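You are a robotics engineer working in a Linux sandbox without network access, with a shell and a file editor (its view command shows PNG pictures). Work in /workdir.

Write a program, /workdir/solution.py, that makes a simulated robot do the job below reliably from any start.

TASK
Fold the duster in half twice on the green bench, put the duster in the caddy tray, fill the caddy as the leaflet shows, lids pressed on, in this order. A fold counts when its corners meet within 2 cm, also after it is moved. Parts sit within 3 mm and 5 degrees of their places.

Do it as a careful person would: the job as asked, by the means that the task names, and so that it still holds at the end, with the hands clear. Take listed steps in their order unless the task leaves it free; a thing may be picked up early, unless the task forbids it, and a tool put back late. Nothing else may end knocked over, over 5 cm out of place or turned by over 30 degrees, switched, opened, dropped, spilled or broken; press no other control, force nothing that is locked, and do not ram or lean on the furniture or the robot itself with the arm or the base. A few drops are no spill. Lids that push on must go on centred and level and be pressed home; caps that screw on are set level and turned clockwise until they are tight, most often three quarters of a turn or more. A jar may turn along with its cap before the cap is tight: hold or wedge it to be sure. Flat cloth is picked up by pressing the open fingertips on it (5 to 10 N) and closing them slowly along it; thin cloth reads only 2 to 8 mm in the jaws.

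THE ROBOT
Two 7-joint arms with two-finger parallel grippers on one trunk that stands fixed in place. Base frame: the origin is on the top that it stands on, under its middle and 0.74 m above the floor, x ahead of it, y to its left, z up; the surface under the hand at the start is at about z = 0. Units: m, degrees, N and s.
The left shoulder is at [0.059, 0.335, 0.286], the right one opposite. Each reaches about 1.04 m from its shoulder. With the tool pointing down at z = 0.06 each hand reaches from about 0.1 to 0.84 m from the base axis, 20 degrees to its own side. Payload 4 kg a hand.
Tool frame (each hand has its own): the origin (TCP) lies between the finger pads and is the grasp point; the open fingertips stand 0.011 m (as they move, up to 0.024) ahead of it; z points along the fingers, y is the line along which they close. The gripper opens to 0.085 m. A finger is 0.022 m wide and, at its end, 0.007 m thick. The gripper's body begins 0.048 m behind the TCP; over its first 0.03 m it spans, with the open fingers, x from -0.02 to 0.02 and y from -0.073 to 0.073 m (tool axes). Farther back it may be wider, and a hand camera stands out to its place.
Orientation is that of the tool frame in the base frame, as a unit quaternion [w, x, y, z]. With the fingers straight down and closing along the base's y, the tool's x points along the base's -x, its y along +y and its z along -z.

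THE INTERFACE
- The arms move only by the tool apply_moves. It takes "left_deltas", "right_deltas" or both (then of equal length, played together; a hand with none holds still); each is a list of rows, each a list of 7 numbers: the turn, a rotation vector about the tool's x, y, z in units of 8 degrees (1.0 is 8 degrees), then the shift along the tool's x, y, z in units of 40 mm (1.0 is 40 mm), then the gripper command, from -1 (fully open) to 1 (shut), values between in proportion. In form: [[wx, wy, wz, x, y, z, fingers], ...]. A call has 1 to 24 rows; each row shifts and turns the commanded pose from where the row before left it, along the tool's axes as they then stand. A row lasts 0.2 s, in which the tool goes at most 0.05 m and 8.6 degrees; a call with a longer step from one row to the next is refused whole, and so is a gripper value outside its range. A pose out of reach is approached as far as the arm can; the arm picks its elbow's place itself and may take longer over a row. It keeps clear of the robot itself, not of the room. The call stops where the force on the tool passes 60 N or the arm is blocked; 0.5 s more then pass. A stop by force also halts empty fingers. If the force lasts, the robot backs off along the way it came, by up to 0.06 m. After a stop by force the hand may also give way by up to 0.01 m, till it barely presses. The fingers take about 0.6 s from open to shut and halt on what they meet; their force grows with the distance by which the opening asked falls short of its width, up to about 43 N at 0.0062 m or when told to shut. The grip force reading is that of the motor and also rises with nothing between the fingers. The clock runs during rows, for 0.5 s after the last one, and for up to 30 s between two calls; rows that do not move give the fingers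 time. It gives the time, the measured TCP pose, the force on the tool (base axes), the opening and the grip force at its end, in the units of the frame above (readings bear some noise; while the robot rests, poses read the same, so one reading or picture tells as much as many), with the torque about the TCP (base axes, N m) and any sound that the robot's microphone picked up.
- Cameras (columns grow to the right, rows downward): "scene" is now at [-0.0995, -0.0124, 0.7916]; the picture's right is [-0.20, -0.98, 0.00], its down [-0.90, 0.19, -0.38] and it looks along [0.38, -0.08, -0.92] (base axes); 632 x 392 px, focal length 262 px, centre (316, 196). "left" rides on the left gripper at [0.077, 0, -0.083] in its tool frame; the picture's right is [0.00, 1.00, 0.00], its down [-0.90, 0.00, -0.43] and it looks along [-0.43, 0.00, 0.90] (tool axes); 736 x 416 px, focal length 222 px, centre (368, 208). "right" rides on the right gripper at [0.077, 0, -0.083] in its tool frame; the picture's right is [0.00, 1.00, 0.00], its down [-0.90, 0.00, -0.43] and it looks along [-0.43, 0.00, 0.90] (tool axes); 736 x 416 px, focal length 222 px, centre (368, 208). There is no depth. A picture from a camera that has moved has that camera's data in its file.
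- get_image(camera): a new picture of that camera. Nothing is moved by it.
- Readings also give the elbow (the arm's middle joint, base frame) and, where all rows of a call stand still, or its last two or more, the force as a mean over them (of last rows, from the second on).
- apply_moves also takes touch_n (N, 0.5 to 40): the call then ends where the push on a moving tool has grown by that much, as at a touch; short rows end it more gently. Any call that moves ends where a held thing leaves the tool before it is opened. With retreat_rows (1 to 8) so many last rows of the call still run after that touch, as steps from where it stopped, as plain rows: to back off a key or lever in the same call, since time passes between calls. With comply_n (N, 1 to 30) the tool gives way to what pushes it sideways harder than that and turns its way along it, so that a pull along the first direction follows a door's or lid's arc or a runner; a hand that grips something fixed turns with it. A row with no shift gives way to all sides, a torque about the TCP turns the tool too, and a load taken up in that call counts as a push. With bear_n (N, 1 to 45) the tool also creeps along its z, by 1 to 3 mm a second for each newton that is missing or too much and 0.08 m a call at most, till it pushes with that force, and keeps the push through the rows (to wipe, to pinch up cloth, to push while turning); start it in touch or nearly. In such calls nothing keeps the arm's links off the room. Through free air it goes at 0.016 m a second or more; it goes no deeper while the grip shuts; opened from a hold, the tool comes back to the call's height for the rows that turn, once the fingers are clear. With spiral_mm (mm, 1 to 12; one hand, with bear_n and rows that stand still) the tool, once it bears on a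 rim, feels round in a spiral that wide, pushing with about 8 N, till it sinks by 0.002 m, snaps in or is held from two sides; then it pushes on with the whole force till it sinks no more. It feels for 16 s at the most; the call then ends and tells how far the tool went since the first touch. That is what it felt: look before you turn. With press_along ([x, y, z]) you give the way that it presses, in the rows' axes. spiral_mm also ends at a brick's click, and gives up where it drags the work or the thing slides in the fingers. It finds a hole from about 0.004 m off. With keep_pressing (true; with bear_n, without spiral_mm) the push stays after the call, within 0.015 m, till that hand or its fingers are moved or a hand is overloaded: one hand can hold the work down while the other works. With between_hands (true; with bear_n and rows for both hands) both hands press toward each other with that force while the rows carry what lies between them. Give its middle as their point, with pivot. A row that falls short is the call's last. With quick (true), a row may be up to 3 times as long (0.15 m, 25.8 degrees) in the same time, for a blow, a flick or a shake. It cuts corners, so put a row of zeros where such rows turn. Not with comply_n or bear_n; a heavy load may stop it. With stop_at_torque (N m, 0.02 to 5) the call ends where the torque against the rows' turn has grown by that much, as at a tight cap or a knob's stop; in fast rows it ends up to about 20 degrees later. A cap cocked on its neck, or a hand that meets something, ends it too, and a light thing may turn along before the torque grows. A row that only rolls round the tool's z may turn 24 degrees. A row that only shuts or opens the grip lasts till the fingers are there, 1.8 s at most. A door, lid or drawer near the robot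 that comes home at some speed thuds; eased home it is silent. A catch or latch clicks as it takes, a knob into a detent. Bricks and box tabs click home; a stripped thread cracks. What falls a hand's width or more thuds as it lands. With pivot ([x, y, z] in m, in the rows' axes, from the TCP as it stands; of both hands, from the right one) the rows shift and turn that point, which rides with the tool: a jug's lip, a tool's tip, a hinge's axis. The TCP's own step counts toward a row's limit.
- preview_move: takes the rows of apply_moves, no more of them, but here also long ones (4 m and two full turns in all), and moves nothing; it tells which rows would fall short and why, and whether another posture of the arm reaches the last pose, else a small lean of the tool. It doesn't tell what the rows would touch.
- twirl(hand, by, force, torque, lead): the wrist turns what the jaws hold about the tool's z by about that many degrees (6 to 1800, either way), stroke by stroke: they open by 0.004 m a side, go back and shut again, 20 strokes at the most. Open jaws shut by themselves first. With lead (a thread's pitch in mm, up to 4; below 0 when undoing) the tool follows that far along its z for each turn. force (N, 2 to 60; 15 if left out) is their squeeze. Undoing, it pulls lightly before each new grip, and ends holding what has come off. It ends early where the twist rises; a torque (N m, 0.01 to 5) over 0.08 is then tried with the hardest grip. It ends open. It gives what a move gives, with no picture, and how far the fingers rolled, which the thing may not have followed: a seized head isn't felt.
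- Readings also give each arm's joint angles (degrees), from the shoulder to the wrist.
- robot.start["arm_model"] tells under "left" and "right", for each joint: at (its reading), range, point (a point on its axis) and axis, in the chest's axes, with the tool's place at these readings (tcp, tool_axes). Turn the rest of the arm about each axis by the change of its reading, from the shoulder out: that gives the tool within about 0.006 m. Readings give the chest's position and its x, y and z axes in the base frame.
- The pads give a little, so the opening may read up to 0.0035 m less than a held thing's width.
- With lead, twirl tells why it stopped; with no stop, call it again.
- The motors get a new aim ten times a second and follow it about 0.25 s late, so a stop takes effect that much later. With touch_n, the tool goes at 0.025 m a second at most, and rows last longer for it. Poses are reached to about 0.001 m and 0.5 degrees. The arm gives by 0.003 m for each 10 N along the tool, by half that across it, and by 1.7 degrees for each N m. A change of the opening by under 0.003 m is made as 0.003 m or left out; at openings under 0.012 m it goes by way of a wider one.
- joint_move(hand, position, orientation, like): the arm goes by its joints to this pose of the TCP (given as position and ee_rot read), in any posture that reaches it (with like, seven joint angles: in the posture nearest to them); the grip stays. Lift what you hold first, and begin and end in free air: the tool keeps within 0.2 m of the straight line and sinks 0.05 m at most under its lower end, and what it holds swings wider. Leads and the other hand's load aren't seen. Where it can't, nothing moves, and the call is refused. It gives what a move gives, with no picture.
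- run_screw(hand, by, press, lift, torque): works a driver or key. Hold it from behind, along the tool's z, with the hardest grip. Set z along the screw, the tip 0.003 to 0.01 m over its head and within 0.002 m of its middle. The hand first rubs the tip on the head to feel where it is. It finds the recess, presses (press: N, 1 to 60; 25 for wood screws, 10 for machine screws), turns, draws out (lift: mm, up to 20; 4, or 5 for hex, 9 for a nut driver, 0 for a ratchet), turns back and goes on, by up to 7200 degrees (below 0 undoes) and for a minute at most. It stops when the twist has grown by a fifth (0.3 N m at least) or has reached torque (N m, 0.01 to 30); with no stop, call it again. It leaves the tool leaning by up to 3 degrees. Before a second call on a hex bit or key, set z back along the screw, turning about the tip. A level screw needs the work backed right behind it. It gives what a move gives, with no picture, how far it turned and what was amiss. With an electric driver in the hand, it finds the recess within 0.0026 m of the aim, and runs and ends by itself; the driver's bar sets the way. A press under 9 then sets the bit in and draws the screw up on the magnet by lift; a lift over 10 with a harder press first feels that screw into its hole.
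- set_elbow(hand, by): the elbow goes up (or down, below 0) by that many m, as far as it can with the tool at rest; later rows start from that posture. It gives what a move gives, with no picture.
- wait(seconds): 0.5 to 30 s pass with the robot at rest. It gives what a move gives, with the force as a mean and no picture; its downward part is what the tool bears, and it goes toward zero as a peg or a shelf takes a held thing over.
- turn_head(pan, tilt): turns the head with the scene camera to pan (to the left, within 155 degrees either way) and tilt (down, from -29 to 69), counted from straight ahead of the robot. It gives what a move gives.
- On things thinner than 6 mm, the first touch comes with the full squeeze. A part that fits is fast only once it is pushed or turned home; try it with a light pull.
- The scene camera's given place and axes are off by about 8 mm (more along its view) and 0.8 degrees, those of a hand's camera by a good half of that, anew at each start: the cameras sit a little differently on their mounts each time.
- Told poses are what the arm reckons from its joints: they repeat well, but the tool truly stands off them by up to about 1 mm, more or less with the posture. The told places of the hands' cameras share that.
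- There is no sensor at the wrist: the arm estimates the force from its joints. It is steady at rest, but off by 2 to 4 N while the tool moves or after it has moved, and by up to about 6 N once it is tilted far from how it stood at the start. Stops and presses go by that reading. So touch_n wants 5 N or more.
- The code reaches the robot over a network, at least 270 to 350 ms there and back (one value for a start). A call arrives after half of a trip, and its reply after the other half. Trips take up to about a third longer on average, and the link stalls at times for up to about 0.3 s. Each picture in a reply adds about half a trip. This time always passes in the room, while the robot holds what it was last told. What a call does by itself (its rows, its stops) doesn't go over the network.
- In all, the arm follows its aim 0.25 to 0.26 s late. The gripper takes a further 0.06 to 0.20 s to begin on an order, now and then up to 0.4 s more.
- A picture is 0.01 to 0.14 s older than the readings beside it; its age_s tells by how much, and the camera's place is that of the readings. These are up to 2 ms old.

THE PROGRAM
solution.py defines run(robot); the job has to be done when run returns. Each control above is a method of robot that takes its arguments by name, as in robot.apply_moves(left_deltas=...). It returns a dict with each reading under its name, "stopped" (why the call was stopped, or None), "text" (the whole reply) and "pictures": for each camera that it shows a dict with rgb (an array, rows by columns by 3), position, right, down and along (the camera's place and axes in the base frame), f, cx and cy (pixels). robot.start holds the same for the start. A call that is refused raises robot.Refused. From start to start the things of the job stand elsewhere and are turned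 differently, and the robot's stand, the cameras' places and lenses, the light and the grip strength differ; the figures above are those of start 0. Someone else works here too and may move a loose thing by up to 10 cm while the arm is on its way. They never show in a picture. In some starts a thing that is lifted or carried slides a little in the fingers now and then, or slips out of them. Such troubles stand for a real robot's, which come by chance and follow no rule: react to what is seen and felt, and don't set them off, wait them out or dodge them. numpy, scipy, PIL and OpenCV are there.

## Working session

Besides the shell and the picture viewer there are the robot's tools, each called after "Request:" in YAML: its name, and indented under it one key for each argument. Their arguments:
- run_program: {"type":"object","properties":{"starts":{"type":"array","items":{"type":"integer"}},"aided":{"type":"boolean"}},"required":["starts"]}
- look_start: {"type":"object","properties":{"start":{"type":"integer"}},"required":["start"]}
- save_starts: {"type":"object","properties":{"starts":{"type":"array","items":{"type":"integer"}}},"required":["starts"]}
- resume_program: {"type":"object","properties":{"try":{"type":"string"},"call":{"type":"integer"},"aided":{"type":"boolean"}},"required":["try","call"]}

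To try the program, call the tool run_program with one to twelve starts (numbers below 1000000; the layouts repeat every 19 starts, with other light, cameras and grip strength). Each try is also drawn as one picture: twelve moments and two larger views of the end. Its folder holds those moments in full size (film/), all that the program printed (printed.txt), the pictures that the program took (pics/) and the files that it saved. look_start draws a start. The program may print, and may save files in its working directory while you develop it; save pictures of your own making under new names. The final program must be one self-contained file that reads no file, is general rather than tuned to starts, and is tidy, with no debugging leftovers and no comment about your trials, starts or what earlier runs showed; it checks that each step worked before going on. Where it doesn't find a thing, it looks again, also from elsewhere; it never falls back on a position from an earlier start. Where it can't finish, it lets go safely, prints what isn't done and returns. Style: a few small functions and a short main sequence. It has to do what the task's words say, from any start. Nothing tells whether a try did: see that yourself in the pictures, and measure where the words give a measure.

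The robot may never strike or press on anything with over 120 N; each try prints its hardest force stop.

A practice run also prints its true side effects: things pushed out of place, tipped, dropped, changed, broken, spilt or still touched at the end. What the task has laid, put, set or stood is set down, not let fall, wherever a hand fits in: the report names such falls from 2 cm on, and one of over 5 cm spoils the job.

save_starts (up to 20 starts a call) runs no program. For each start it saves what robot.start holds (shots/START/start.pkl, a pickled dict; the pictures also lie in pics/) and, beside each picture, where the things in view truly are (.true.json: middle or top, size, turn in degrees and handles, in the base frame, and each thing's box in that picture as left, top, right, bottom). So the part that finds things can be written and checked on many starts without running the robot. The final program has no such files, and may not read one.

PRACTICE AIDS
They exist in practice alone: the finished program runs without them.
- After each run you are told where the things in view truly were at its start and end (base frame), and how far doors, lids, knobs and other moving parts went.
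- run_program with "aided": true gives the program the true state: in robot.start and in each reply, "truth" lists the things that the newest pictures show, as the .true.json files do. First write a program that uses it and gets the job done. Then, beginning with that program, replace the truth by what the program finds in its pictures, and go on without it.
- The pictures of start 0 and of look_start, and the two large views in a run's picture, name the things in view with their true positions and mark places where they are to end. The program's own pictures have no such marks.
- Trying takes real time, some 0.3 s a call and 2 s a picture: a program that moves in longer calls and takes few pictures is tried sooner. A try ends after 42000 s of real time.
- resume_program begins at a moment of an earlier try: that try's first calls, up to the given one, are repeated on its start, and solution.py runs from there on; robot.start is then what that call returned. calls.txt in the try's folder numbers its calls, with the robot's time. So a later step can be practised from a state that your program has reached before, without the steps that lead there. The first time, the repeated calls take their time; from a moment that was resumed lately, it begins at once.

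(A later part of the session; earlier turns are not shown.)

Request:
run_program:
  starts: [525,526,527,528,529,530,531,532,533,534,535,536]

```text
start 525: the program ran to its end; ended at 1629 s after 767 calls; force stops 0; side effects: none; picture: runs/122_start525/film.png
truly, at the start (base frame, m): duster middle [0.398, 0.289, 0.018], its own corners [[0.33, 0.22, 0.01], [0.308, 0.315, 0.005], [0.453, 0.268, 0.025], [0.455, 0.212, 0.001]], 21% lying open; green bench top [0.375, -0.185, 0.0], turned 90.0 degrees; caddy tray top [0.415, -0.128, 0.018], turned 90.0 degrees; small oil bottle middle [0.221, -0.546, 0.015], turned 180.0 degrees; small cleaner bottle middle [0.499, -0.549, 0.015], turned -180.0 degrees; small cream bottle middle [0.346, -0.538, 0.015], turned 178.0 degrees; polish tin middle [0.25, -0.06, 0.026], turned -90.0 degrees; polish tin middle [0.25, -0.145, 0.026], turned -90.0 degrees; shine brush middle [0.237, -0.427, 0.028], turned -90.0 degrees; polish knob middle [0.409, -0.53, 0.014], turned 6.0 degrees; polish lid middle [0.218, -0.314, 0.017], turned 170.0 degrees; polish lid middle [0.219, -0.219, 0.017], turned 100.0 degrees; care caddy middle [0.415, -0.207, 0.026], turned -90.0 degrees; caddy board middle [0.365, -0.255, 0.006], turned -90.0 degrees; caddy leaflet middle [0.649, -0.196, 0.133], turned -88.0 degrees
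truly, at the end (base frame, m): duster middle [0.412, -0.122, 0.022], its own corners [[0.341, -0.051, 0.027], [0.343, -0.052, 0.019], [0.35, -0.045, 0.019], [0.349, -0.049, 0.027]], 27% lying open; green bench top [0.375, -0.185, 0.0], turned 90.0 degrees; caddy tray top [0.415, -0.128, 0.018], turned 90.0 degrees; small oil bottle middle [0.485, -0.262, 0.059], turned 142.0 degrees; small cleaner bottle middle [0.485, -0.31, 0.059], turned 117.0 degrees; small cream bottle middle [0.486, -0.358, 0.059], turned 69.0 degrees; polish tin middle [0.418, -0.271, 0.032], turned -59.0 degrees; polish tin middle [0.418, -0.348, 0.032], turned -94.0 degrees; shine brush middle [0.35, -0.285, 0.034], turned -90.0 degrees; polish knob middle [0.35, -0.359, 0.041], turned -27.0 degrees; polish lid middle [0.418, -0.271, 0.042], turned 158.0 degrees; polish lid middle [0.418, -0.348, 0.042], turned 103.0 degrees; caddy board middle [0.365, -0.255, 0.006], turned -90.0 degrees; care caddy middle [0.415, -0.207, 0.026], turned -90.0 degrees; leather coin purse middle [0.405, 0.496, 0.008], turned -4.0 degrees; caddy leaflet middle [0.649, -0.196, 0.133], turned -88.0 degrees
truly, parts that move: brown mailer right inner wall turns from 90 (shut) to 0 (open) degrees: 0 at the start, 0 to 0 on the way, 0 at the end; brown mailer right outer wall turns from 90 (shut) to 0 (open) degrees: -0 at the start, -0 to -0 on the way, -0 at the end; brown mailer right lid wing turns from 90 (shut) to 0 (open) degrees: 0 at the start, 0 to 0 on the way, 0 at the end; brown mailer right wall top turns from 90 (shut) to 0 (open) degrees: 0 at the start, 0 to 0 on the way, 0 at the end
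The duster lies folded in the tray and the caddy is filled.

start 526: the program ran to its end; ended at 1098 s after 465 calls; force stops 0; side effects: none; picture: runs/122_start526/film.png
truly, at the start (base frame, m): duster middle [0.453, 0.41, 0.02], its own corners [[0.364, 0.356, 0.011], [0.371, 0.443, 0.003], [0.518, 0.391, 0.001], [0.481, 0.316, 0.001]], 21% lying open; green bench top [0.375, -0.085, 0.0], turned 90.0 degrees; caddy tray top [0.415, -0.028, 0.018], turned 90.0 degrees; small oil bottle middle [0.475, -0.372, 0.053], turned 134.0 degrees; small cleaner bottle middle [0.365, -0.335, 0.053], turned 68.0 degrees; small cream bottle middle [0.164, -0.337, 0.015], turned 89.0 degrees; polish tin middle [0.271, 0.028, 0.026], turned -87.0 degrees; polish tin middle [0.195, 0.014, 0.022], turned -17.0 degrees; shine brush middle [0.276, -0.332, 0.028], turned 4.0 degrees; polish knob middle [0.318, -0.459, 0.014], turned 170.0 degrees; polish lid middle [0.25, -0.217, 0.017], turned 90.0 degrees; polish lid middle [0.215, -0.116, 0.017], turned -87.0 degrees; care caddy middle [0.415, -0.107, 0.026], turned -90.0 degrees; caddy board middle [0.365, -0.155, 0.006], turned -90.0 degrees; caddy leaflet middle [0.65, -0.174, 0.133], turned -89.0 degrees
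truly, at the end (base frame, m): duster middle [0.407, -0.023, 0.021], its own corners [[0.338, 0.045, 0.024], [0.342, 0.048, 0.019], [0.331, 0.046, 0.02], [0.331, 0.044, 0.022]], 27% lying open; green bench top [0.375, -0.085, 0.0], turned 90.0 degrees; caddy tray top [0.415, -0.028, 0.018], turned 90.0 degrees; small oil bottle middle [0.486, -0.162, 0.059], turned 134.0 degrees; small cleaner bottle middle [0.485, -0.21, 0.059], turned 19.0 degrees; small cream bottle middle [0.485, -0.258, 0.059], turned -69.0 degrees; polish tin middle [0.419, -0.171, 0.032], turned -52.0 degrees; polish tin middle [0.419, -0.248, 0.032], turned 17.0 degrees; shine brush middle [0.35, -0.185, 0.034], turned 90.0 degrees; polish knob middle [0.35, -0.259, 0.041], turned -131.0 degrees; polish lid middle [0.419, -0.171, 0.042], turned 93.0 degrees; polish lid middle [0.419, -0.248, 0.042], turned -78.0 degrees; caddy board middle [0.365, -0.155, 0.006], turned -90.0 degrees; care caddy middle [0.416, -0.107, 0.026], turned -90.0 degrees; caddy leaflet middle [0.65, -0.174, 0.133], turned -89.0 degrees; leather coin purse middle [0.405, 0.596, 0.008], turned -4.0 degrees
truly, parts that move: brown mailer right inner wall turns from 90 (shut) to 0 (open) degrees: 0 at the start, 0 to 0 on the way, 0 at the end; brown mailer right lid wing turns from 90 (shut) to 0 (open) degrees: 0 at the start, 0 to 0 on the way, 0 at the end; brown mailer right wall top turns from 90 (shut) to 0 (open) degrees: 0 at the start, 0 to 0 on the way, 0 at the end; brown mailer right back ear turns from 90 (shut) to 0 (open) degrees: 0 at the start, 0 to 0 on the way, 0 at the end
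duster: the duster is not in the fingers; trying again
brown tin: the brown tin is not where it should be; trying again
The duster lies folded in the tray and the caddy is filled.

start 527: the program ran to its end; ended at 920 s after 388 calls; force stops 0; side effects: none; picture: runs/122_start527/film.png
truly, at the start (base frame, m): duster middle [0.422, 0.319, 0.019], its own corners [[0.34, 0.262, 0.001], [0.331, 0.354, 0.009], [0.495, 0.312, 0.001], [0.468, 0.227, 0.001]], 25% lying open; green bench top [0.375, -0.185, 0.0], turned 90.0 degrees; caddy tray top [0.415, -0.128, 0.018], turned 90.0 degrees; small oil bottle middle [0.413, -0.546, 0.015], turned 0.0 degrees; small cleaner bottle middle [0.236, -0.42, 0.053], turned -17.0 degrees; small cream bottle middle [0.351, -0.425, 0.053], turned -45.0 degrees; polish tin middle [0.24, -0.041, 0.026], turned 76.0 degrees; polish tin middle [0.248, -0.127, 0.026], turned 31.0 degrees; shine brush middle [0.191, -0.473, 0.024], turned -3.0 degrees; polish knob middle [0.283, -0.546, 0.014], turned 8.0 degrees; polish lid middle [0.217, -0.323, 0.017], turned 165.0 degrees; polish lid middle [0.261, -0.221, 0.017], turned 140.0 degrees; caddy leaflet middle [0.671, -0.16, 0.133], turned -92.0 degrees; care caddy middle [0.415, -0.207, 0.026], turned -90.0 degrees; caddy board middle [0.365, -0.255, 0.006], turned -90.0 degrees
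truly, at the end (base frame, m): duster middle [0.418, -0.123, 0.022], its own corners [[0.354, -0.049, 0.024], [0.365, -0.041, 0.019], [0.351, -0.048, 0.02], [0.35, -0.051, 0.022]], 27% lying open; green bench top [0.375, -0.185, 0.0], turned 90.0 degrees; caddy tray top [0.415, -0.128, 0.018], turned 90.0 degrees; small oil bottle middle [0.485, -0.262, 0.059], turned 51.0 degrees; small cleaner bottle middle [0.486, -0.309, 0.059], turned -27.0 degrees; small cream bottle middle [0.486, -0.358, 0.059], turned -35.0 degrees; polish tin middle [0.418, -0.27, 0.032], turned 33.0 degrees; polish tin middle [0.418, -0.349, 0.032], turned 27.0 degrees; shine brush middle [0.349, -0.285, 0.034], turned -90.0 degrees; polish knob middle [0.349, -0.36, 0.041], turned -21.0 degrees; polish lid middle [0.418, -0.27, 0.042], turned 149.0 degrees; polish lid middle [0.418, -0.349, 0.042], turned 137.0 degrees; caddy board middle [0.365, -0.255, 0.006], turned -90.0 degrees; care caddy middle [0.415, -0.207, 0.026], turned -90.0 degrees; leather coin purse middle [0.405, 0.496, 0.008], turned -4.0 degrees; balm tin middle [0.275, 0.496, 0.008], turned -85.0 degrees
truly, parts that move: brown mailer right inner wall turns from 90 (shut) to 0 (open) degrees: 0 at the start, 0 to 0 on the way, 0 at the end; brown mailer right wall top turns from 90 (shut) to 0 (open) degrees: 0 at the start, 0 to 0 on the way, 0 at the end; brown mailer right front ear turns from 90 (shut) to 0 (open) degrees: -0 at the start, -0 to -0 on the way, -0 at the end
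The duster lies folded in the tray and the caddy is filled.

start 528: the program ran to its end; ended at 1046 s after 452 calls; force stops 0; side effects: none; picture: runs/122_start528/film.png
truly, at the start (base frame, m): duster middle [0.378, 0.254, 0.018], its own corners [[0.296, 0.187, 0.016], [0.28, 0.258, 0.017], [0.452, 0.273, 0.001], [0.41, 0.158, 0.001]], 23% lying open; green bench top [0.375, -0.185, 0.0], turned 90.0 degrees; caddy tray top [0.415, -0.128, 0.018], turned 90.0 degrees; small oil bottle middle [0.379, -0.531, 0.015], turned 0.0 degrees; small cleaner bottle middle [0.29, -0.478, 0.053], turned 20.0 degrees; small cream bottle middle [0.436, -0.457, 0.053], turned -20.0 degrees; polish tin middle [0.234, -0.023, 0.026], turned 66.0 degrees; polish tin middle [0.25, -0.145, 0.026], turned -90.0 degrees; shine brush middle [0.19, -0.52, 0.014], turned 147.0 degrees; polish knob middle [0.138, -0.385, 0.014], turned -101.0 degrees; polish lid middle [0.192, -0.311, 0.013], turned -6.0 degrees; polish lid middle [0.25, -0.218, 0.017], turned -4.0 degrees; caddy leaflet middle [0.654, -0.172, 0.133], turned -89.0 degrees; care caddy middle [0.415, -0.207, 0.026], turned -90.0 degrees
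truly, at the end (base frame, m): duster middle [0.409, -0.124, 0.021], its own corners [[0.339, -0.055, 0.027], [0.344, -0.052, 0.019], [0.335, -0.053, 0.023], [0.336, -0.057, 0.027]], 27% lying open; green bench top [0.375, -0.185, 0.0], turned 90.0 degrees; caddy tray top [0.415, -0.128, 0.018], turned 90.0 degrees; small oil bottle middle [0.485, -0.261, 0.059], turned -177.0 degrees; small cleaner bottle middle [0.486, -0.309, 0.059], turned -4.0 degrees; small cream bottle middle [0.485, -0.357, 0.059], turned -9.0 degrees; polish tin middle [0.419, -0.27, 0.032], turned 76.0 degrees; polish tin middle [0.419, -0.349, 0.032], turned -76.0 degrees; shine brush middle [0.35, -0.284, 0.034], turned 90.0 degrees; polish knob middle [0.349, -0.359, 0.041], turned 64.0 degrees; polish lid middle [0.419, -0.27, 0.042], turned -5.0 degrees; polish lid middle [0.419, -0.349, 0.042], turned -13.0 degrees; caddy board middle [0.365, -0.255, 0.006], turned -90.0 degrees; care caddy middle [0.415, -0.207, 0.026], turned -90.0 degrees; leather coin purse middle [0.405, 0.496, 0.008], turned -4.0 degrees; balm tin middle [0.275, 0.496, 0.008], turned -85.0 degrees
truly, parts that move: brown mailer right inner wall turns from 90 (shut) to 0 (open) degrees: 0 at the start, 0 to 0 on the way, 0 at the end; brown mailer right outer wall turns from 90 (shut) to 0 (open) degrees: -0 at the start, -0 to -0 on the way, -0 at the end; brown mailer right wall top turns from 90 (shut) to 0 (open) degrees: 0 at the start, 0 to 0 on the way, 0 at the end
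cream bottle: stopped in row 5 (right hand): the held thing left the tool; the commanded pose is now the measured one; trying again
The duster lies folded in the tray and the caddy is filled.

start 529: the program ran to its end; ended at 1328 s after 596 calls; force stops 0; side effects: none; picture: runs/122_start529/film.png
truly, at the start (base frame, m): duster middle [0.372, 0.397, 0.021], its own corners [[0.32, 0.367, 0.001], [0.292, 0.436, 0.003], [0.402, 0.368, 0.029], [0.413, 0.305, 0.001]], 20% lying open; green bench top [0.375, -0.085, 0.0], turned 90.0 degrees; caddy tray top [0.415, -0.028, 0.018], turned 90.0 degrees; small oil bottle middle [0.309, -0.325, 0.053], turned 101.0 degrees; small cleaner bottle middle [0.486, -0.442, 0.015], turned -179.0 degrees; small cream bottle middle [0.36, -0.345, 0.053], turned -90.0 degrees; polish tin middle [0.196, 0.053, 0.023], turned 125.0 degrees; polish tin middle [0.25, -0.045, 0.026], turned -90.0 degrees; shine brush middle [0.206, -0.399, 0.025], turned 26.0 degrees; polish knob middle [0.363, -0.438, 0.014], turned -10.0 degrees; polish lid middle [0.25, -0.217, 0.017], turned 90.0 degrees; polish lid middle [0.226, -0.139, 0.017], turned -116.0 degrees; caddy leaflet middle [0.663, -0.095, 0.133], turned -87.0 degrees; care caddy middle [0.415, -0.107, 0.026], turned -90.0 degrees; caddy board middle [0.365, -0.155, 0.006], turned -90.0 degrees; leather coin purse middle [0.405, 0.596, 0.008], turned -4.0 degrees
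truly, at the end (base frame, m): duster middle [0.408, -0.025, 0.022], its own corners [[0.332, 0.039, 0.02], [0.345, 0.049, 0.019], [0.338, 0.04, 0.028], [0.332, 0.038, 0.022]], 27% lying open; green bench top [0.375, -0.085, 0.0], turned 90.0 degrees; caddy tray top [0.416, -0.028, 0.018], turned 90.0 degrees; small oil bottle middle [0.485, -0.162, 0.059], turned 91.0 degrees; small cleaner bottle middle [0.485, -0.21, 0.059], turned 81.0 degrees; small cream bottle middle [0.485, -0.258, 0.059], turned -81.0 degrees; polish tin middle [0.419, -0.172, 0.032], turned 164.0 degrees; polish tin middle [0.419, -0.248, 0.032], turned -76.0 degrees; shine brush middle [0.35, -0.185, 0.034], turned 90.0 degrees; polish knob middle [0.35, -0.259, 0.041], turned 63.0 degrees; polish lid middle [0.419, -0.172, 0.042], turned 80.0 degrees; polish lid middle [0.419, -0.248, 0.042], turned -124.0 degrees; caddy board middle [0.365, -0.155, 0.006], turned -90.0 degrees; care caddy middle [0.416, -0.107, 0.026], turned -90.0 degrees; leather coin purse middle [0.405, 0.596, 0.008], turned -4.0 degrees; balm tin middle [0.275, 0.596, 0.008], turned -85.0 degrees
truly, parts that move: brown mailer right inner wall turns from 90 (shut) to 0 (open) degrees: 0 at the start, 0 to 0 on the way, 0 at the end; brown mailer right wall top turns from 90 (shut) to 0 (open) degrees: 0 at the start, 0 to 0 on the way, 0 at the end; brown mailer right lid wing turns from 90 (shut) to 0 (open) degrees: 0 at the start, 0 to 0 on the way, 0 at the end
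brown tin: stopped in row 7 (right hand): the held thing left the tool; the commanded pose is now the measured one; trying again
cleaner bottle: stopped in row 12 (right hand): the held thing left the tool; the commanded pose is now the measured one; trying again
The duster lies folded in the tray and the caddy is filled.

start 530: the program ran to its end; ended at 1079 s after 463 calls; force stops 0; side effects: none; picture: runs/122_start530/film.png
truly, at the start (base frame, m): duster middle [0.287, 0.331, 0.019], its own corners [[0.209, 0.269, 0.007], [0.201, 0.356, 0.014], [0.368, 0.34, 0.001], [0.315, 0.235, 0.001]], 22% lying open; green bench top [0.325, -0.135, 0.0], turned 90.0 degrees; caddy tray top [0.365, -0.078, 0.018], turned 90.0 degrees; small oil bottle middle [0.415, -0.406, 0.053], turned -74.0 degrees; small cleaner bottle middle [0.536, -0.395, 0.015], turned -93.0 degrees; small cream bottle middle [0.281, -0.487, 0.015], turned -6.0 degrees; polish tin middle [0.149, 0.041, 0.022], turned -87.0 degrees; polish tin middle [0.157, -0.11, 0.026], turned 176.0 degrees; shine brush middle [0.206, -0.333, 0.028], turned 171.0 degrees; polish knob middle [0.235, -0.421, 0.035], turned -57.0 degrees; polish lid middle [0.2, -0.267, 0.017], turned 90.0 degrees; polish lid middle [0.2, -0.181, 0.017], turned 90.0 degrees; caddy leaflet middle [0.612, -0.114, 0.133], turned -85.0 degrees; care caddy middle [0.365, -0.157, 0.026], turned -90.0 degrees; caddy board middle [0.315, -0.205, 0.006], turned -90.0 degrees
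truly, at the end (base frame, m): duster middle [0.364, -0.071, 0.022], its own corners [[0.296, 0.001, 0.024], [0.303, 0.005, 0.019], [0.294, 0.001, 0.021], [0.292, -0.001, 0.022]], 26% lying open; green bench top [0.325, -0.135, 0.0], turned 90.0 degrees; caddy tray top [0.365, -0.078, 0.018], turned 90.0 degrees; small oil bottle middle [0.435, -0.212, 0.059], turned -87.0 degrees; small cleaner bottle middle [0.435, -0.261, 0.059], turned 41.0 degrees; small cream bottle middle [0.435, -0.307, 0.059], turned -75.0 degrees; polish tin middle [0.369, -0.22, 0.032], turned -86.0 degrees; polish tin middle [0.368, -0.298, 0.032], turned -172.0 degrees; shine brush middle [0.299, -0.234, 0.034], turned -90.0 degrees; polish knob middle [0.299, -0.308, 0.041], turned -51.0 degrees; polish lid middle [0.369, -0.22, 0.042], turned 92.0 degrees; polish lid middle [0.368, -0.298, 0.042], turned 93.0 degrees; caddy board middle [0.315, -0.205, 0.006], turned -90.0 degrees; care caddy middle [0.365, -0.157, 0.026], turned -90.0 degrees; leather coin purse middle [0.355, 0.546, 0.008], turned -4.0 degrees; caddy leaflet middle [0.612, -0.114, 0.133], turned -85.0 degrees
truly, parts that move: brown mailer right inner wall turns from 90 (shut) to 0 (open) degrees: 0 at the start, 0 to 0 on the way, 0 at the end; brown mailer right wall top turns from 90 (shut) to 0 (open) degrees: 0 at the start, 0 to 0 on the way, 0 at the end
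cleaner bottle: stopped in row 7 (right hand): the held thing left the tool; the commanded pose is now the measured one; trying again
The duster lies folded in the tray and the caddy is filled.

start 531: the program ran to its end; ended at 1080 s after 437 calls; force stops 0; side effects: none; picture: runs/122_start531/film.png
truly, at the start (base frame, m): duster middle [0.341, 0.354, 0.02], its own corners [[0.29, 0.325, 0.001], [0.259, 0.388, 0.008], [0.353, 0.327, 0.05], [0.395, 0.26, 0.001]], 20% lying open; green bench top [0.375, -0.135, 0.0], turned 90.0 degrees; caddy tray top [0.415, -0.078, 0.018], turned 90.0 degrees; small oil bottle middle [0.391, -0.481, 0.015], turned 0.0 degrees; small cleaner bottle middle [0.509, -0.429, 0.053], turned -2.0 degrees; small cream bottle middle [0.413, -0.37, 0.053], turned 23.0 degrees; polish tin middle [0.219, -0.016, 0.026], turned 172.0 degrees; polish tin middle [0.211, -0.095, 0.026], turned 57.0 degrees; shine brush middle [0.2, -0.347, 0.027], turned -177.0 degrees; polish knob middle [0.297, -0.395, 0.035], turned -90.0 degrees; polish lid middle [0.25, -0.267, 0.017], turned 90.0 degrees; polish lid middle [0.207, -0.188, 0.017], turned 166.0 degrees; care caddy middle [0.415, -0.157, 0.026], turned -90.0 degrees; caddy board middle [0.365, -0.205, 0.006], turned -90.0 degrees; caddy leaflet middle [0.671, -0.203, 0.133], turned -87.0 degrees
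truly, at the end (base frame, m): duster middle [0.406, -0.07, 0.022], its own corners [[0.345, 0.007, 0.019], [0.332, -0.001, 0.019], [0.331, 0.0, 0.024], [0.343, 0.001, 0.027]], 27% lying open; green bench top [0.375, -0.135, 0.0], turned 90.0 degrees; caddy tray top [0.415, -0.078, 0.018], turned 90.0 degrees; small oil bottle middle [0.486, -0.211, 0.059], turned -59.0 degrees; small cleaner bottle middle [0.485, -0.259, 0.059], turned -37.0 degrees; small cream bottle middle [0.486, -0.308, 0.059], turned 20.0 degrees; polish tin middle [0.419, -0.221, 0.032], turned 166.0 degrees; polish tin middle [0.419, -0.3, 0.032], turned 61.0 degrees; shine brush middle [0.35, -0.236, 0.034], turned -90.0 degrees; polish knob middle [0.35, -0.309, 0.041], turned -95.0 degrees; polish lid middle [0.419, -0.221, 0.042], turned 99.0 degrees; polish lid middle [0.419, -0.3, 0.042], turned 164.0 degrees; caddy board middle [0.365, -0.205, 0.006], turned -90.0 degrees; care caddy middle [0.415, -0.157, 0.026], turned -90.0 degrees; leather coin purse middle [0.405, 0.546, 0.008], turned -4.0 degrees; caddy leaflet middle [0.671, -0.203, 0.133], turned -87.0 degrees
truly, parts that move: brown mailer right lid wing turns from 90 (shut) to 0 (open) degrees: 0 at the start, 0 to 0 on the way, 0 at the end; brown mailer right back ear turns from 90 (shut) to 0 (open) degrees: 0 at the start, 0 to 0 on the way, 0 at the end; brown mailer right inner wall turns from 90 (shut) to 0 (open) degrees: 0 at the start, 0 to 0 on the way, 0 at the end; brown mailer right wall top turns from 90 (shut) to 0 (open) degrees: 0 at the start, 0 to 0 on the way, 0 at the end; brown mailer right front ear turns from 90 (shut) to 0 (open) degrees: -0 at the start, -0 to -0 on the way, -0 at the end
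oil bottle: stopped in row 24 (right hand): the held thing left the tool; the commanded pose is now the measured one; trying again
cream bottle: stopped in row 6 (right hand): the held thing left the tool; the commanded pose is now the measured one; trying again
The duster lies folded in the tray and the caddy is filled.

start 532: the program ran to its end; ended at 1038 s after 449 calls; force stops 0; side effects: none; picture: runs/122_start532/film.png
truly, at the start (base frame, m): duster middle [0.365, 0.42, 0.017], its own corners [[0.29, 0.347, 0.012], [0.268, 0.432, 0.014], [0.429, 0.43, 0.001], [0.409, 0.327, 0.001]], 25% lying open; green bench top [0.375, -0.085, 0.0], turned 90.0 degrees; caddy tray top [0.415, -0.028, 0.018], turned 90.0 degrees; small oil bottle middle [0.147, -0.386, 0.015], turned -90.0 degrees; small cleaner bottle middle [0.269, -0.431, 0.015], turned 180.0 degrees; small cream bottle middle [0.278, -0.203, 0.053], turned 119.0 degrees; polish tin middle [0.195, 0.052, 0.022], turned -177.0 degrees; polish tin middle [0.272, -0.048, 0.026], turned 83.0 degrees; shine brush middle [0.187, -0.301, 0.023], turned 127.0 degrees; polish knob middle [0.357, -0.447, 0.014], turned -37.0 degrees; polish lid middle [0.466, -0.357, 0.017], turned 21.0 degrees; polish lid middle [0.201, -0.122, 0.016], turned -10.0 degrees; care caddy middle [0.415, -0.107, 0.026], turned -90.0 degrees; caddy leaflet middle [0.664, -0.065, 0.133], turned -93.0 degrees; caddy board middle [0.365, -0.155, 0.006], turned -90.0 degrees
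truly, at the end (base frame, m): duster middle [0.412, -0.027, 0.021], its own corners [[0.341, 0.041, 0.024], [0.348, 0.047, 0.019], [0.338, 0.043, 0.02], [0.337, 0.039, 0.022]], 27% lying open; green bench top [0.375, -0.085, 0.0], turned 90.0 degrees; caddy tray top [0.415, -0.028, 0.018], turned 90.0 degrees; small oil bottle middle [0.485, -0.162, 0.059], turned -171.0 degrees; small cleaner bottle middle [0.486, -0.21, 0.059], turned 99.0 degrees; small cream bottle middle [0.485, -0.257, 0.059], turned 170.0 degrees; polish tin middle [0.419, -0.17, 0.032], turned -146.0 degrees; polish tin middle [0.419, -0.249, 0.032], turned 76.0 degrees; shine brush middle [0.349, -0.185, 0.034], turned 90.0 degrees; polish knob middle [0.349, -0.26, 0.041], turned 81.0 degrees; polish lid middle [0.419, -0.17, 0.042], turned 17.0 degrees; polish lid middle [0.419, -0.249, 0.042], turned -8.0 degrees; caddy board middle [0.365, -0.155, 0.006], turned -90.0 degrees; care caddy middle [0.415, -0.107, 0.026], turned -90.0 degrees; leather coin purse middle [0.405, 0.596, 0.008], turned -4.0 degrees; balm tin middle [0.275, 0.596, 0.008], turned -85.0 degrees
truly, parts that move: brown mailer right inner wall turns from 90 (shut) to 0 (open) degrees: 0 at the start, 0 to 0 on the way, 0 at the end; brown mailer right lid wing turns from 90 (shut) to 0 (open) degrees: 0 at the start, 0 to 0 on the way, 0 at the end
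The duster lies folded in the tray and the caddy is filled.

start 533: the program ran to its end; ended at 2291 s after 1016 calls; force stops 0; side effects: none; picture: runs/122_start533/film.png
truly, at the start (base frame, m): duster middle [0.391, 0.361, 0.022], its own corners [[0.322, 0.299, 0.005], [0.308, 0.387, 0.001], [0.439, 0.337, 0.025], [0.438, 0.268, 0.001]], 20% lying open; green bench top [0.325, -0.135, 0.0], turned 90.0 degrees; caddy tray top [0.365, -0.078, 0.018], turned 90.0 degrees; small oil bottle middle [0.414, -0.489, 0.015], turned 2.0 degrees; small cleaner bottle middle [0.264, -0.383, 0.053], turned -104.0 degrees; small cream bottle middle [0.31, -0.395, 0.053], turned -90.0 degrees; polish tin middle [0.184, 0.043, 0.021], turned -31.0 degrees; polish tin middle [0.175, -0.051, 0.026], turned -46.0 degrees; shine brush middle [0.185, -0.407, 0.028], turned -102.0 degrees; polish knob middle [0.26, -0.432, 0.035], turned 76.0 degrees; polish lid middle [0.192, -0.315, 0.017], turned -172.0 degrees; polish lid middle [0.178, -0.169, 0.017], turned -65.0 degrees; care caddy middle [0.365, -0.157, 0.026], turned -90.0 degrees; caddy board middle [0.315, -0.205, 0.006], turned -90.0 degrees; caddy leaflet middle [0.593, -0.259, 0.133], turned -90.0 degrees
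truly, at the end (base frame, m): duster middle [0.361, -0.078, 0.022], its own corners [[0.301, 0.002, 0.022], [0.298, -0.013, 0.038], [0.287, -0.012, 0.027], [0.286, -0.009, 0.025]], 27% lying open; green bench top [0.325, -0.135, 0.0], turned 90.0 degrees; caddy tray top [0.365, -0.078, 0.018], turned 90.0 degrees; small oil bottle middle [0.435, -0.211, 0.059], turned -27.0 degrees; small cleaner bottle middle [0.435, -0.26, 0.059], turned -147.0 degrees; small cream bottle middle [0.435, -0.307, 0.059], turned -60.0 degrees; polish tin middle [0.369, -0.22, 0.032], turned -34.0 degrees; polish tin middle [0.369, -0.298, 0.032], turned -35.0 degrees; shine brush middle [0.3, -0.235, 0.034], turned -90.0 degrees; polish knob middle [0.299, -0.308, 0.041], turned 70.0 degrees; polish lid middle [0.369, -0.22, 0.042], turned -150.0 degrees; polish lid middle [0.369, -0.298, 0.042], turned -73.0 degrees; caddy board middle [0.315, -0.205, 0.006], turned -90.0 degrees; care caddy middle [0.365, -0.157, 0.026], turned -90.0 degrees; caddy leaflet middle [0.593, -0.259, 0.133], turned -90.0 degrees; leather coin purse middle [0.355, 0.546, 0.008], turned -4.0 degrees
truly, parts that move: brown mailer right inner wall turns from 90 (shut) to 0 (open) degrees: 0 at the start, 0 to 0 on the way, 0 at the end; brown mailer right wall top turns from 90 (shut) to 0 (open) degrees: 0 at the start, 0 to 0 on the way, 0 at the end; brown mailer right outer wall turns from 90 (shut) to 0 (open) degrees: -0 at the start, -0 to -0 on the way, -0 at the end; brown mailer right front ear turns from 90 (shut) to 0 (open) degrees: -0 at the start, -0 to -0 on the way, -0 at the end; brown mailer right lid wing turns from 90 (shut) to 0 (open) degrees: 0 at the start, 0 to 0 on the way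, 0 at the end
The duster lies folded in the tray and the caddy is filled.

start 534: the program ran to its end; ended at 991 s after 423 calls; force stops 0; side effects: none; picture: runs/122_start534/film.png
truly, at the start (base frame, m): duster middle [0.385, 0.302, 0.017], its own corners [[0.294, 0.245, 0.001], [0.292, 0.323, 0.018], [0.478, 0.327, 0.001], [0.451, 0.223, 0.001]], 25% lying open; green bench top [0.375, -0.185, 0.0], turned 90.0 degrees; caddy tray top [0.415, -0.128, 0.018], turned 90.0 degrees; small oil bottle middle [0.335, -0.545, 0.015], turned -1.0 degrees; small cleaner bottle middle [0.305, -0.423, 0.053], turned 77.0 degrees; small cream bottle middle [0.383, -0.432, 0.053], turned -52.0 degrees; polish tin middle [0.213, -0.021, 0.026], turned -176.0 degrees; polish tin middle [0.192, -0.11, 0.021], turned 115.0 degrees; shine brush middle [0.234, -0.507, 0.023], turned 149.0 degrees; polish knob middle [0.413, -0.547, 0.014], turned -157.0 degrees; polish lid middle [0.26, -0.311, 0.017], turned -22.0 degrees; polish lid middle [0.225, -0.192, 0.017], turned -94.0 degrees; care caddy middle [0.415, -0.207, 0.026], turned -90.0 degrees; caddy board middle [0.365, -0.255, 0.006], turned -90.0 degrees; caddy leaflet middle [0.648, -0.245, 0.133], turned -89.0 degrees
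truly, at the end (base frame, m): duster middle [0.411, -0.126, 0.022], its own corners [[0.34, -0.058, 0.024], [0.348, -0.052, 0.019], [0.339, -0.055, 0.02], [0.338, -0.06, 0.022]], 27% lying open; green bench top [0.375, -0.185, 0.0], turned 90.0 degrees; caddy tray top [0.415, -0.128, 0.018], turned 90.0 degrees; small oil bottle middle [0.485, -0.261, 0.059], turned -153.0 degrees; small cleaner bottle middle [0.485, -0.309, 0.059], turned 45.0 degrees; small cream bottle middle [0.486, -0.358, 0.059], turned -45.0 degrees; polish tin middle [0.418, -0.271, 0.032], turned -174.0 degrees; polish tin middle [0.419, -0.348, 0.032], turned 120.0 degrees; shine brush middle [0.349, -0.285, 0.034], turned 90.0 degrees; polish knob middle [0.35, -0.359, 0.041], turned 98.0 degrees; polish lid middle [0.418, -0.271, 0.042], turned -28.0 degrees; polish lid middle [0.419, -0.348, 0.042], turned -86.0 degrees; caddy board middle [0.365, -0.255, 0.006], turned -90.0 degrees; care caddy middle [0.415, -0.207, 0.026], turned -90.0 degrees; leather coin purse middle [0.405, 0.496, 0.008], turned -4.0 degrees; caddy leaflet middle [0.648, -0.245, 0.133], turned -89.0 degrees
truly, parts that move: brown mailer right inner wall turns from 90 (shut) to 0 (open) degrees: 0 at the start, 0 to 0 on the way, 0 at the end; brown mailer right wall top turns from 90 (shut) to 0 (open) degrees: 0 at the start, 0 to 0 on the way, 0 at the end; brown mailer right outer wall turns from 90 (shut) to 0 (open) degrees: -0 at the start, -0 to -0 on the way, -0 at the end
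black lid: the black lid is not where it should be; trying again
The duster lies folded in the tray and the caddy is filled.

start 535: the program ran to its end; ended at 902 s after 386 calls; force stops 0; side effects: none; picture: runs/122_start535/film.png
truly, at the start (base frame, m): duster middle [0.337, 0.361, 0.019], its own corners [[0.265, 0.293, 0.001], [0.25, 0.381, 0.011], [0.421, 0.374, 0.001], [0.403, 0.288, 0.001]], 23% lying open; green bench top [0.325, -0.135, 0.0], turned 90.0 degrees; caddy tray top [0.365, -0.078, 0.018], turned 90.0 degrees; small oil bottle middle [0.47, -0.489, 0.015], turned 2.0 degrees; small cleaner bottle middle [0.212, -0.481, 0.015], turned 0.0 degrees; small cream bottle middle [0.443, -0.368, 0.053], turned 72.0 degrees; polish tin middle [0.2, -0.01, 0.026], turned -90.0 degrees; polish tin middle [0.171, -0.096, 0.026], turned 12.0 degrees; shine brush middle [0.178, -0.351, 0.028], turned -77.0 degrees; polish knob middle [0.381, -0.396, 0.035], turned -117.0 degrees; polish lid middle [0.2, -0.267, 0.017], turned 90.0 degrees; polish lid middle [0.166, -0.17, 0.017], turned 173.0 degrees; care caddy middle [0.365, -0.157, 0.026], turned -90.0 degrees; caddy board middle [0.315, -0.205, 0.006], turned -90.0 degrees; caddy leaflet middle [0.616, -0.127, 0.133], turned -89.0 degrees
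truly, at the end (base frame, m): duster middle [0.36, -0.082, 0.021], its own corners [[0.287, -0.018, 0.025], [0.294, -0.01, 0.019], [0.283, -0.013, 0.02], [0.281, -0.02, 0.025]], 27% lying open; green bench top [0.325, -0.135, 0.0], turned 90.0 degrees; caddy tray top [0.365, -0.078, 0.018], turned 90.0 degrees; small oil bottle middle [0.434, -0.212, 0.059], turned 8.0 degrees; small cleaner bottle middle [0.435, -0.26, 0.059], turned 31.0 degrees; small cream bottle middle [0.435, -0.308, 0.059], turned 84.0 degrees; polish tin middle [0.369, -0.221, 0.032], turned -72.0 degrees; polish tin middle [0.369, -0.298, 0.032], turned 0.0 degrees; shine brush middle [0.3, -0.235, 0.034], turned -90.0 degrees; polish knob middle [0.3, -0.309, 0.041], turned -114.0 degrees; polish lid middle [0.369, -0.221, 0.042], turned 93.0 degrees; polish lid middle [0.369, -0.298, 0.042], turned -175.0 degrees; caddy board middle [0.315, -0.205, 0.006], turned -90.0 degrees; care caddy middle [0.365, -0.157, 0.026], turned -90.0 degrees; leather coin purse middle [0.355, 0.546, 0.008], turned -4.0 degrees; caddy leaflet middle [0.616, -0.127, 0.133], turned -89.0 degrees
truly, parts that move: brown mailer right inner wall turns from 90 (shut) to 0 (open) degrees: 0 at the start, 0 to 0 on the way, 0 at the end; brown mailer right wall top turns from 90 (shut) to 0 (open) degrees: 0 at the start, 0 to 0 on the way, 0 at the end; brown mailer right outer wall turns from 90 (shut) to 0 (open) degrees: -0 at the start, -0 to -0 on the way, -0 at the end; brown mailer right lid wing turns from 90 (shut) to 0 (open) degrees: 0 at the start, 0 to 0 on the way, 0 at the end; brown mailer right front ear turns from 90 (shut) to 0 (open) degrees: -0 at the start, -0 to -0 on the way, -0 at the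 end
The duster lies folded in the tray and the caddy is filled.

start 536: the program ran to its end; ended at 1034 s after 461 calls; force stops 0; side effects: none; picture: runs/122_start536/film.png
truly, at the start (base frame, m): duster middle [0.388, 0.344, 0.018], its own corners [[0.303, 0.277, 0.014], [0.295, 0.354, 0.008], [0.446, 0.356, 0.001], [0.433, 0.251, 0.001]], 21% lying open; green bench top [0.375, -0.135, 0.0], turned 90.0 degrees; caddy tray top [0.415, -0.078, 0.018], turned 90.0 degrees; small oil bottle middle [0.364, -0.49, 0.015], turned 2.0 degrees; small cleaner bottle middle [0.482, -0.374, 0.053], turned 83.0 degrees; small cream bottle middle [0.434, -0.481, 0.015], turned -1.0 degrees; polish tin middle [0.222, 0.009, 0.026], turned -70.0 degrees; polish tin middle [0.329, -0.39, 0.026], turned -174.0 degrees; shine brush middle [0.206, -0.412, 0.028], turned 162.0 degrees; polish knob middle [0.495, -0.502, 0.014], turned 0.0 degrees; polish lid middle [0.21, -0.311, 0.017], turned 163.0 degrees; polish lid middle [0.25, -0.181, 0.017], turned 90.0 degrees; care caddy middle [0.415, -0.157, 0.026], turned -90.0 degrees; caddy board middle [0.365, -0.205, 0.006], turned -90.0 degrees; caddy leaflet middle [0.661, -0.147, 0.133], turned -88.0 degrees
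truly, at the end (base frame, m): duster middle [0.414, -0.073, 0.022], its own corners [[0.346, -0.001, 0.026], [0.354, 0.005, 0.019], [0.345, -0.003, 0.024], [0.341, -0.003, 0.026]], 28% lying open; green bench top [0.375, -0.135, 0.0], turned 90.0 degrees; caddy tray top [0.415, -0.078, 0.018], turned 90.0 degrees; small oil bottle middle [0.486, -0.212, 0.059], turned -45.0 degrees; small cleaner bottle middle [0.485, -0.259, 0.059], turned 68.0 degrees; small cream bottle middle [0.486, -0.308, 0.059], turned 81.0 degrees; polish tin middle [0.419, -0.221, 0.032], turned -63.0 degrees; polish tin middle [0.419, -0.298, 0.032], turned -180.0 degrees; shine brush middle [0.351, -0.236, 0.034], turned 91.0 degrees; polish knob middle [0.35, -0.309, 0.041], turned 56.0 degrees; polish lid middle [0.419, -0.221, 0.042], turned 170.0 degrees; polish lid middle [0.419, -0.298, 0.042], turned 84.0 degrees; caddy board middle [0.365, -0.205, 0.006], turned -90.0 degrees; care caddy middle [0.415, -0.157, 0.026], turned -90.0 degrees; leather coin purse middle [0.405, 0.546, 0.008], turned -4.0 degrees; balm tin middle [0.275, 0.546, 0.008], turned -85.0 degrees
truly, parts that move: brown mailer right inner wall turns from 90 (shut) to 0 (open) degrees: 0 at the start, 0 to 0 on the way, 0 at the end; brown mailer right wall top turns from 90 (shut) to 0 (open) degrees: 0 at the start, 0 to 0 on the way, 0 at the end; brown mailer right front ear turns from 90 (shut) to 0 (open) degrees: -0 at the start, -0 to -0 on the way, -0 at the end
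The duster lies folded in the tray and the caddy is filled.
```

```bash
cd /workdir && cp dev/cand_122.py dev/fallback_122.py && cat > /tmp/g.py <<'EOF'
import numpy as np
D={525:[[0.341,-0.051,0.027],[0.343,-0.052,0.019],[0.35,-0.045,0.019],[0.349,-0.049,0.027]],
526:[[0.338,0.045,0.024],[0.342,0.048,0.019],[0.331,0.046,0.02],[0.331,0.044,0.022]],
527:[[0.354,-0.049,0.024],[0.365,-0.041,0.019],[0.351,-0.048,0.02],[0.35,-0.051,0.022]],
528:[[0.339,-0.055,0.027],[0.344,-0.052,0.019],[0.335,-0.053,0.023],[0.336,-0.057,0.027]],
529:[[0.332,0.039,0.02],[0.345,0.049,0.019],[0.338,0.04,0.028],[0.332,0.038,0.022]],
530:[[0.296,0.001,0.024],[0.303,0.005,0.019],[0.294,0.001,0.021],[0.292,-0.001,0.022]],
531:[[0.345,0.007,0.019],[0.332,-0.001,0.019],[0.331,0.0,0.024],[0.343,0.001,0.027]],
532:[[0.341,0.041,0.024],[0.348,0.047,0.019],[0.338,0.043,0.02],[0.337,0.039,0.022]],
533:[[0.301,0.002,0.022],[0.298,-0.013,0.038],[0.287,-0.012,0.027],[0.286,-0.009,0.025]],
534:[[0.34,-0.058,0.024],[0.348,-0.052,0.019],[0.339,-0.055,0.02],[0.338,-0.06,0.022]],
535:[[0.287,-0.018,0.025],[0.294,-0.01,0.019],[0.283,-0.013,0.02],[0.281,-0.02,0.025]],
536:[[0.346,-0.001,0.026],[0.354,0.005,0.019],[0.345,-0.003,0.024],[0.341,-0.003,0.026]]}
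for s,C in D.items():
    C=np.array(C)*1000; C=C[np.argsort(-C[:,2])]; d=C[:,None]-C
    print(s,'3d %.1f'%np.linalg.norm(d,axis=2).max(),'2d %.1f'%np.linalg.norm(d[...,:2],axis=2).max(),'fan',np.round((C-C[0])[1:,:2].sum(1)/2**.5))
EOF
python3 /tmp/g.py; cd dev; timeout 550 python3 useq.py 12 122_start533 122_start525 2>&1 | tail -12
```

```text
525 3d 13.5 2d 10.8 fan [ 7.  1. 11.]
526 3d 12.1 2d 11.7 fan [-6. -4.  5.]
527 3d 18.3 2d 18.0 fan [-4. -1. 13.]
528 3d 12.4 2d 9.4 fan [-4. -1.  6.]
529 3d 17.3 2d 17.0 fan [-6. -5. 11.]
530 3d 12.9 2d 12.5 fan [-4. -1.  8.]
531 3d 16.4 2d 15.7 fan [-9. -9.  6.]
532 3d 13.9 2d 13.6 fan [-4. -1.  9.]
533 3d 22.1 2d 19.8 fan [-7. -6. 13.]
534 3d 13.2 2d 12.8 fan [-3.  1. 10.]
535 3d 17.5 2d 16.4 fan [-6.  1. 11.]
536 3d 16.8 2d 15.3 fan [-5. -2. 10.]
122_start533 758 2 [146,300,147,292] wav [1,8]
122_start533 786 2 [295,145,287,143] wav [4,14]
122_start533 792 2 [294,145,287,143] wav [3,14]
122_start533 819 2 [144,295,146,288] wav [3,13]
122_start533 825 2 [144,294,146,288] wav [3,13]
122_start533 855 4 [149,157,147,151] wav [2,9]
122_start533 874 4 [158,161,145,147] wav [1,14]
122_start525 525 2 [150,299,146,293] wav [4,4]
122_start525 556 4 [154,157,147,150] wav [1,8]
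122_start525 575 4 [151,158,149,149] wav [2,9]
```

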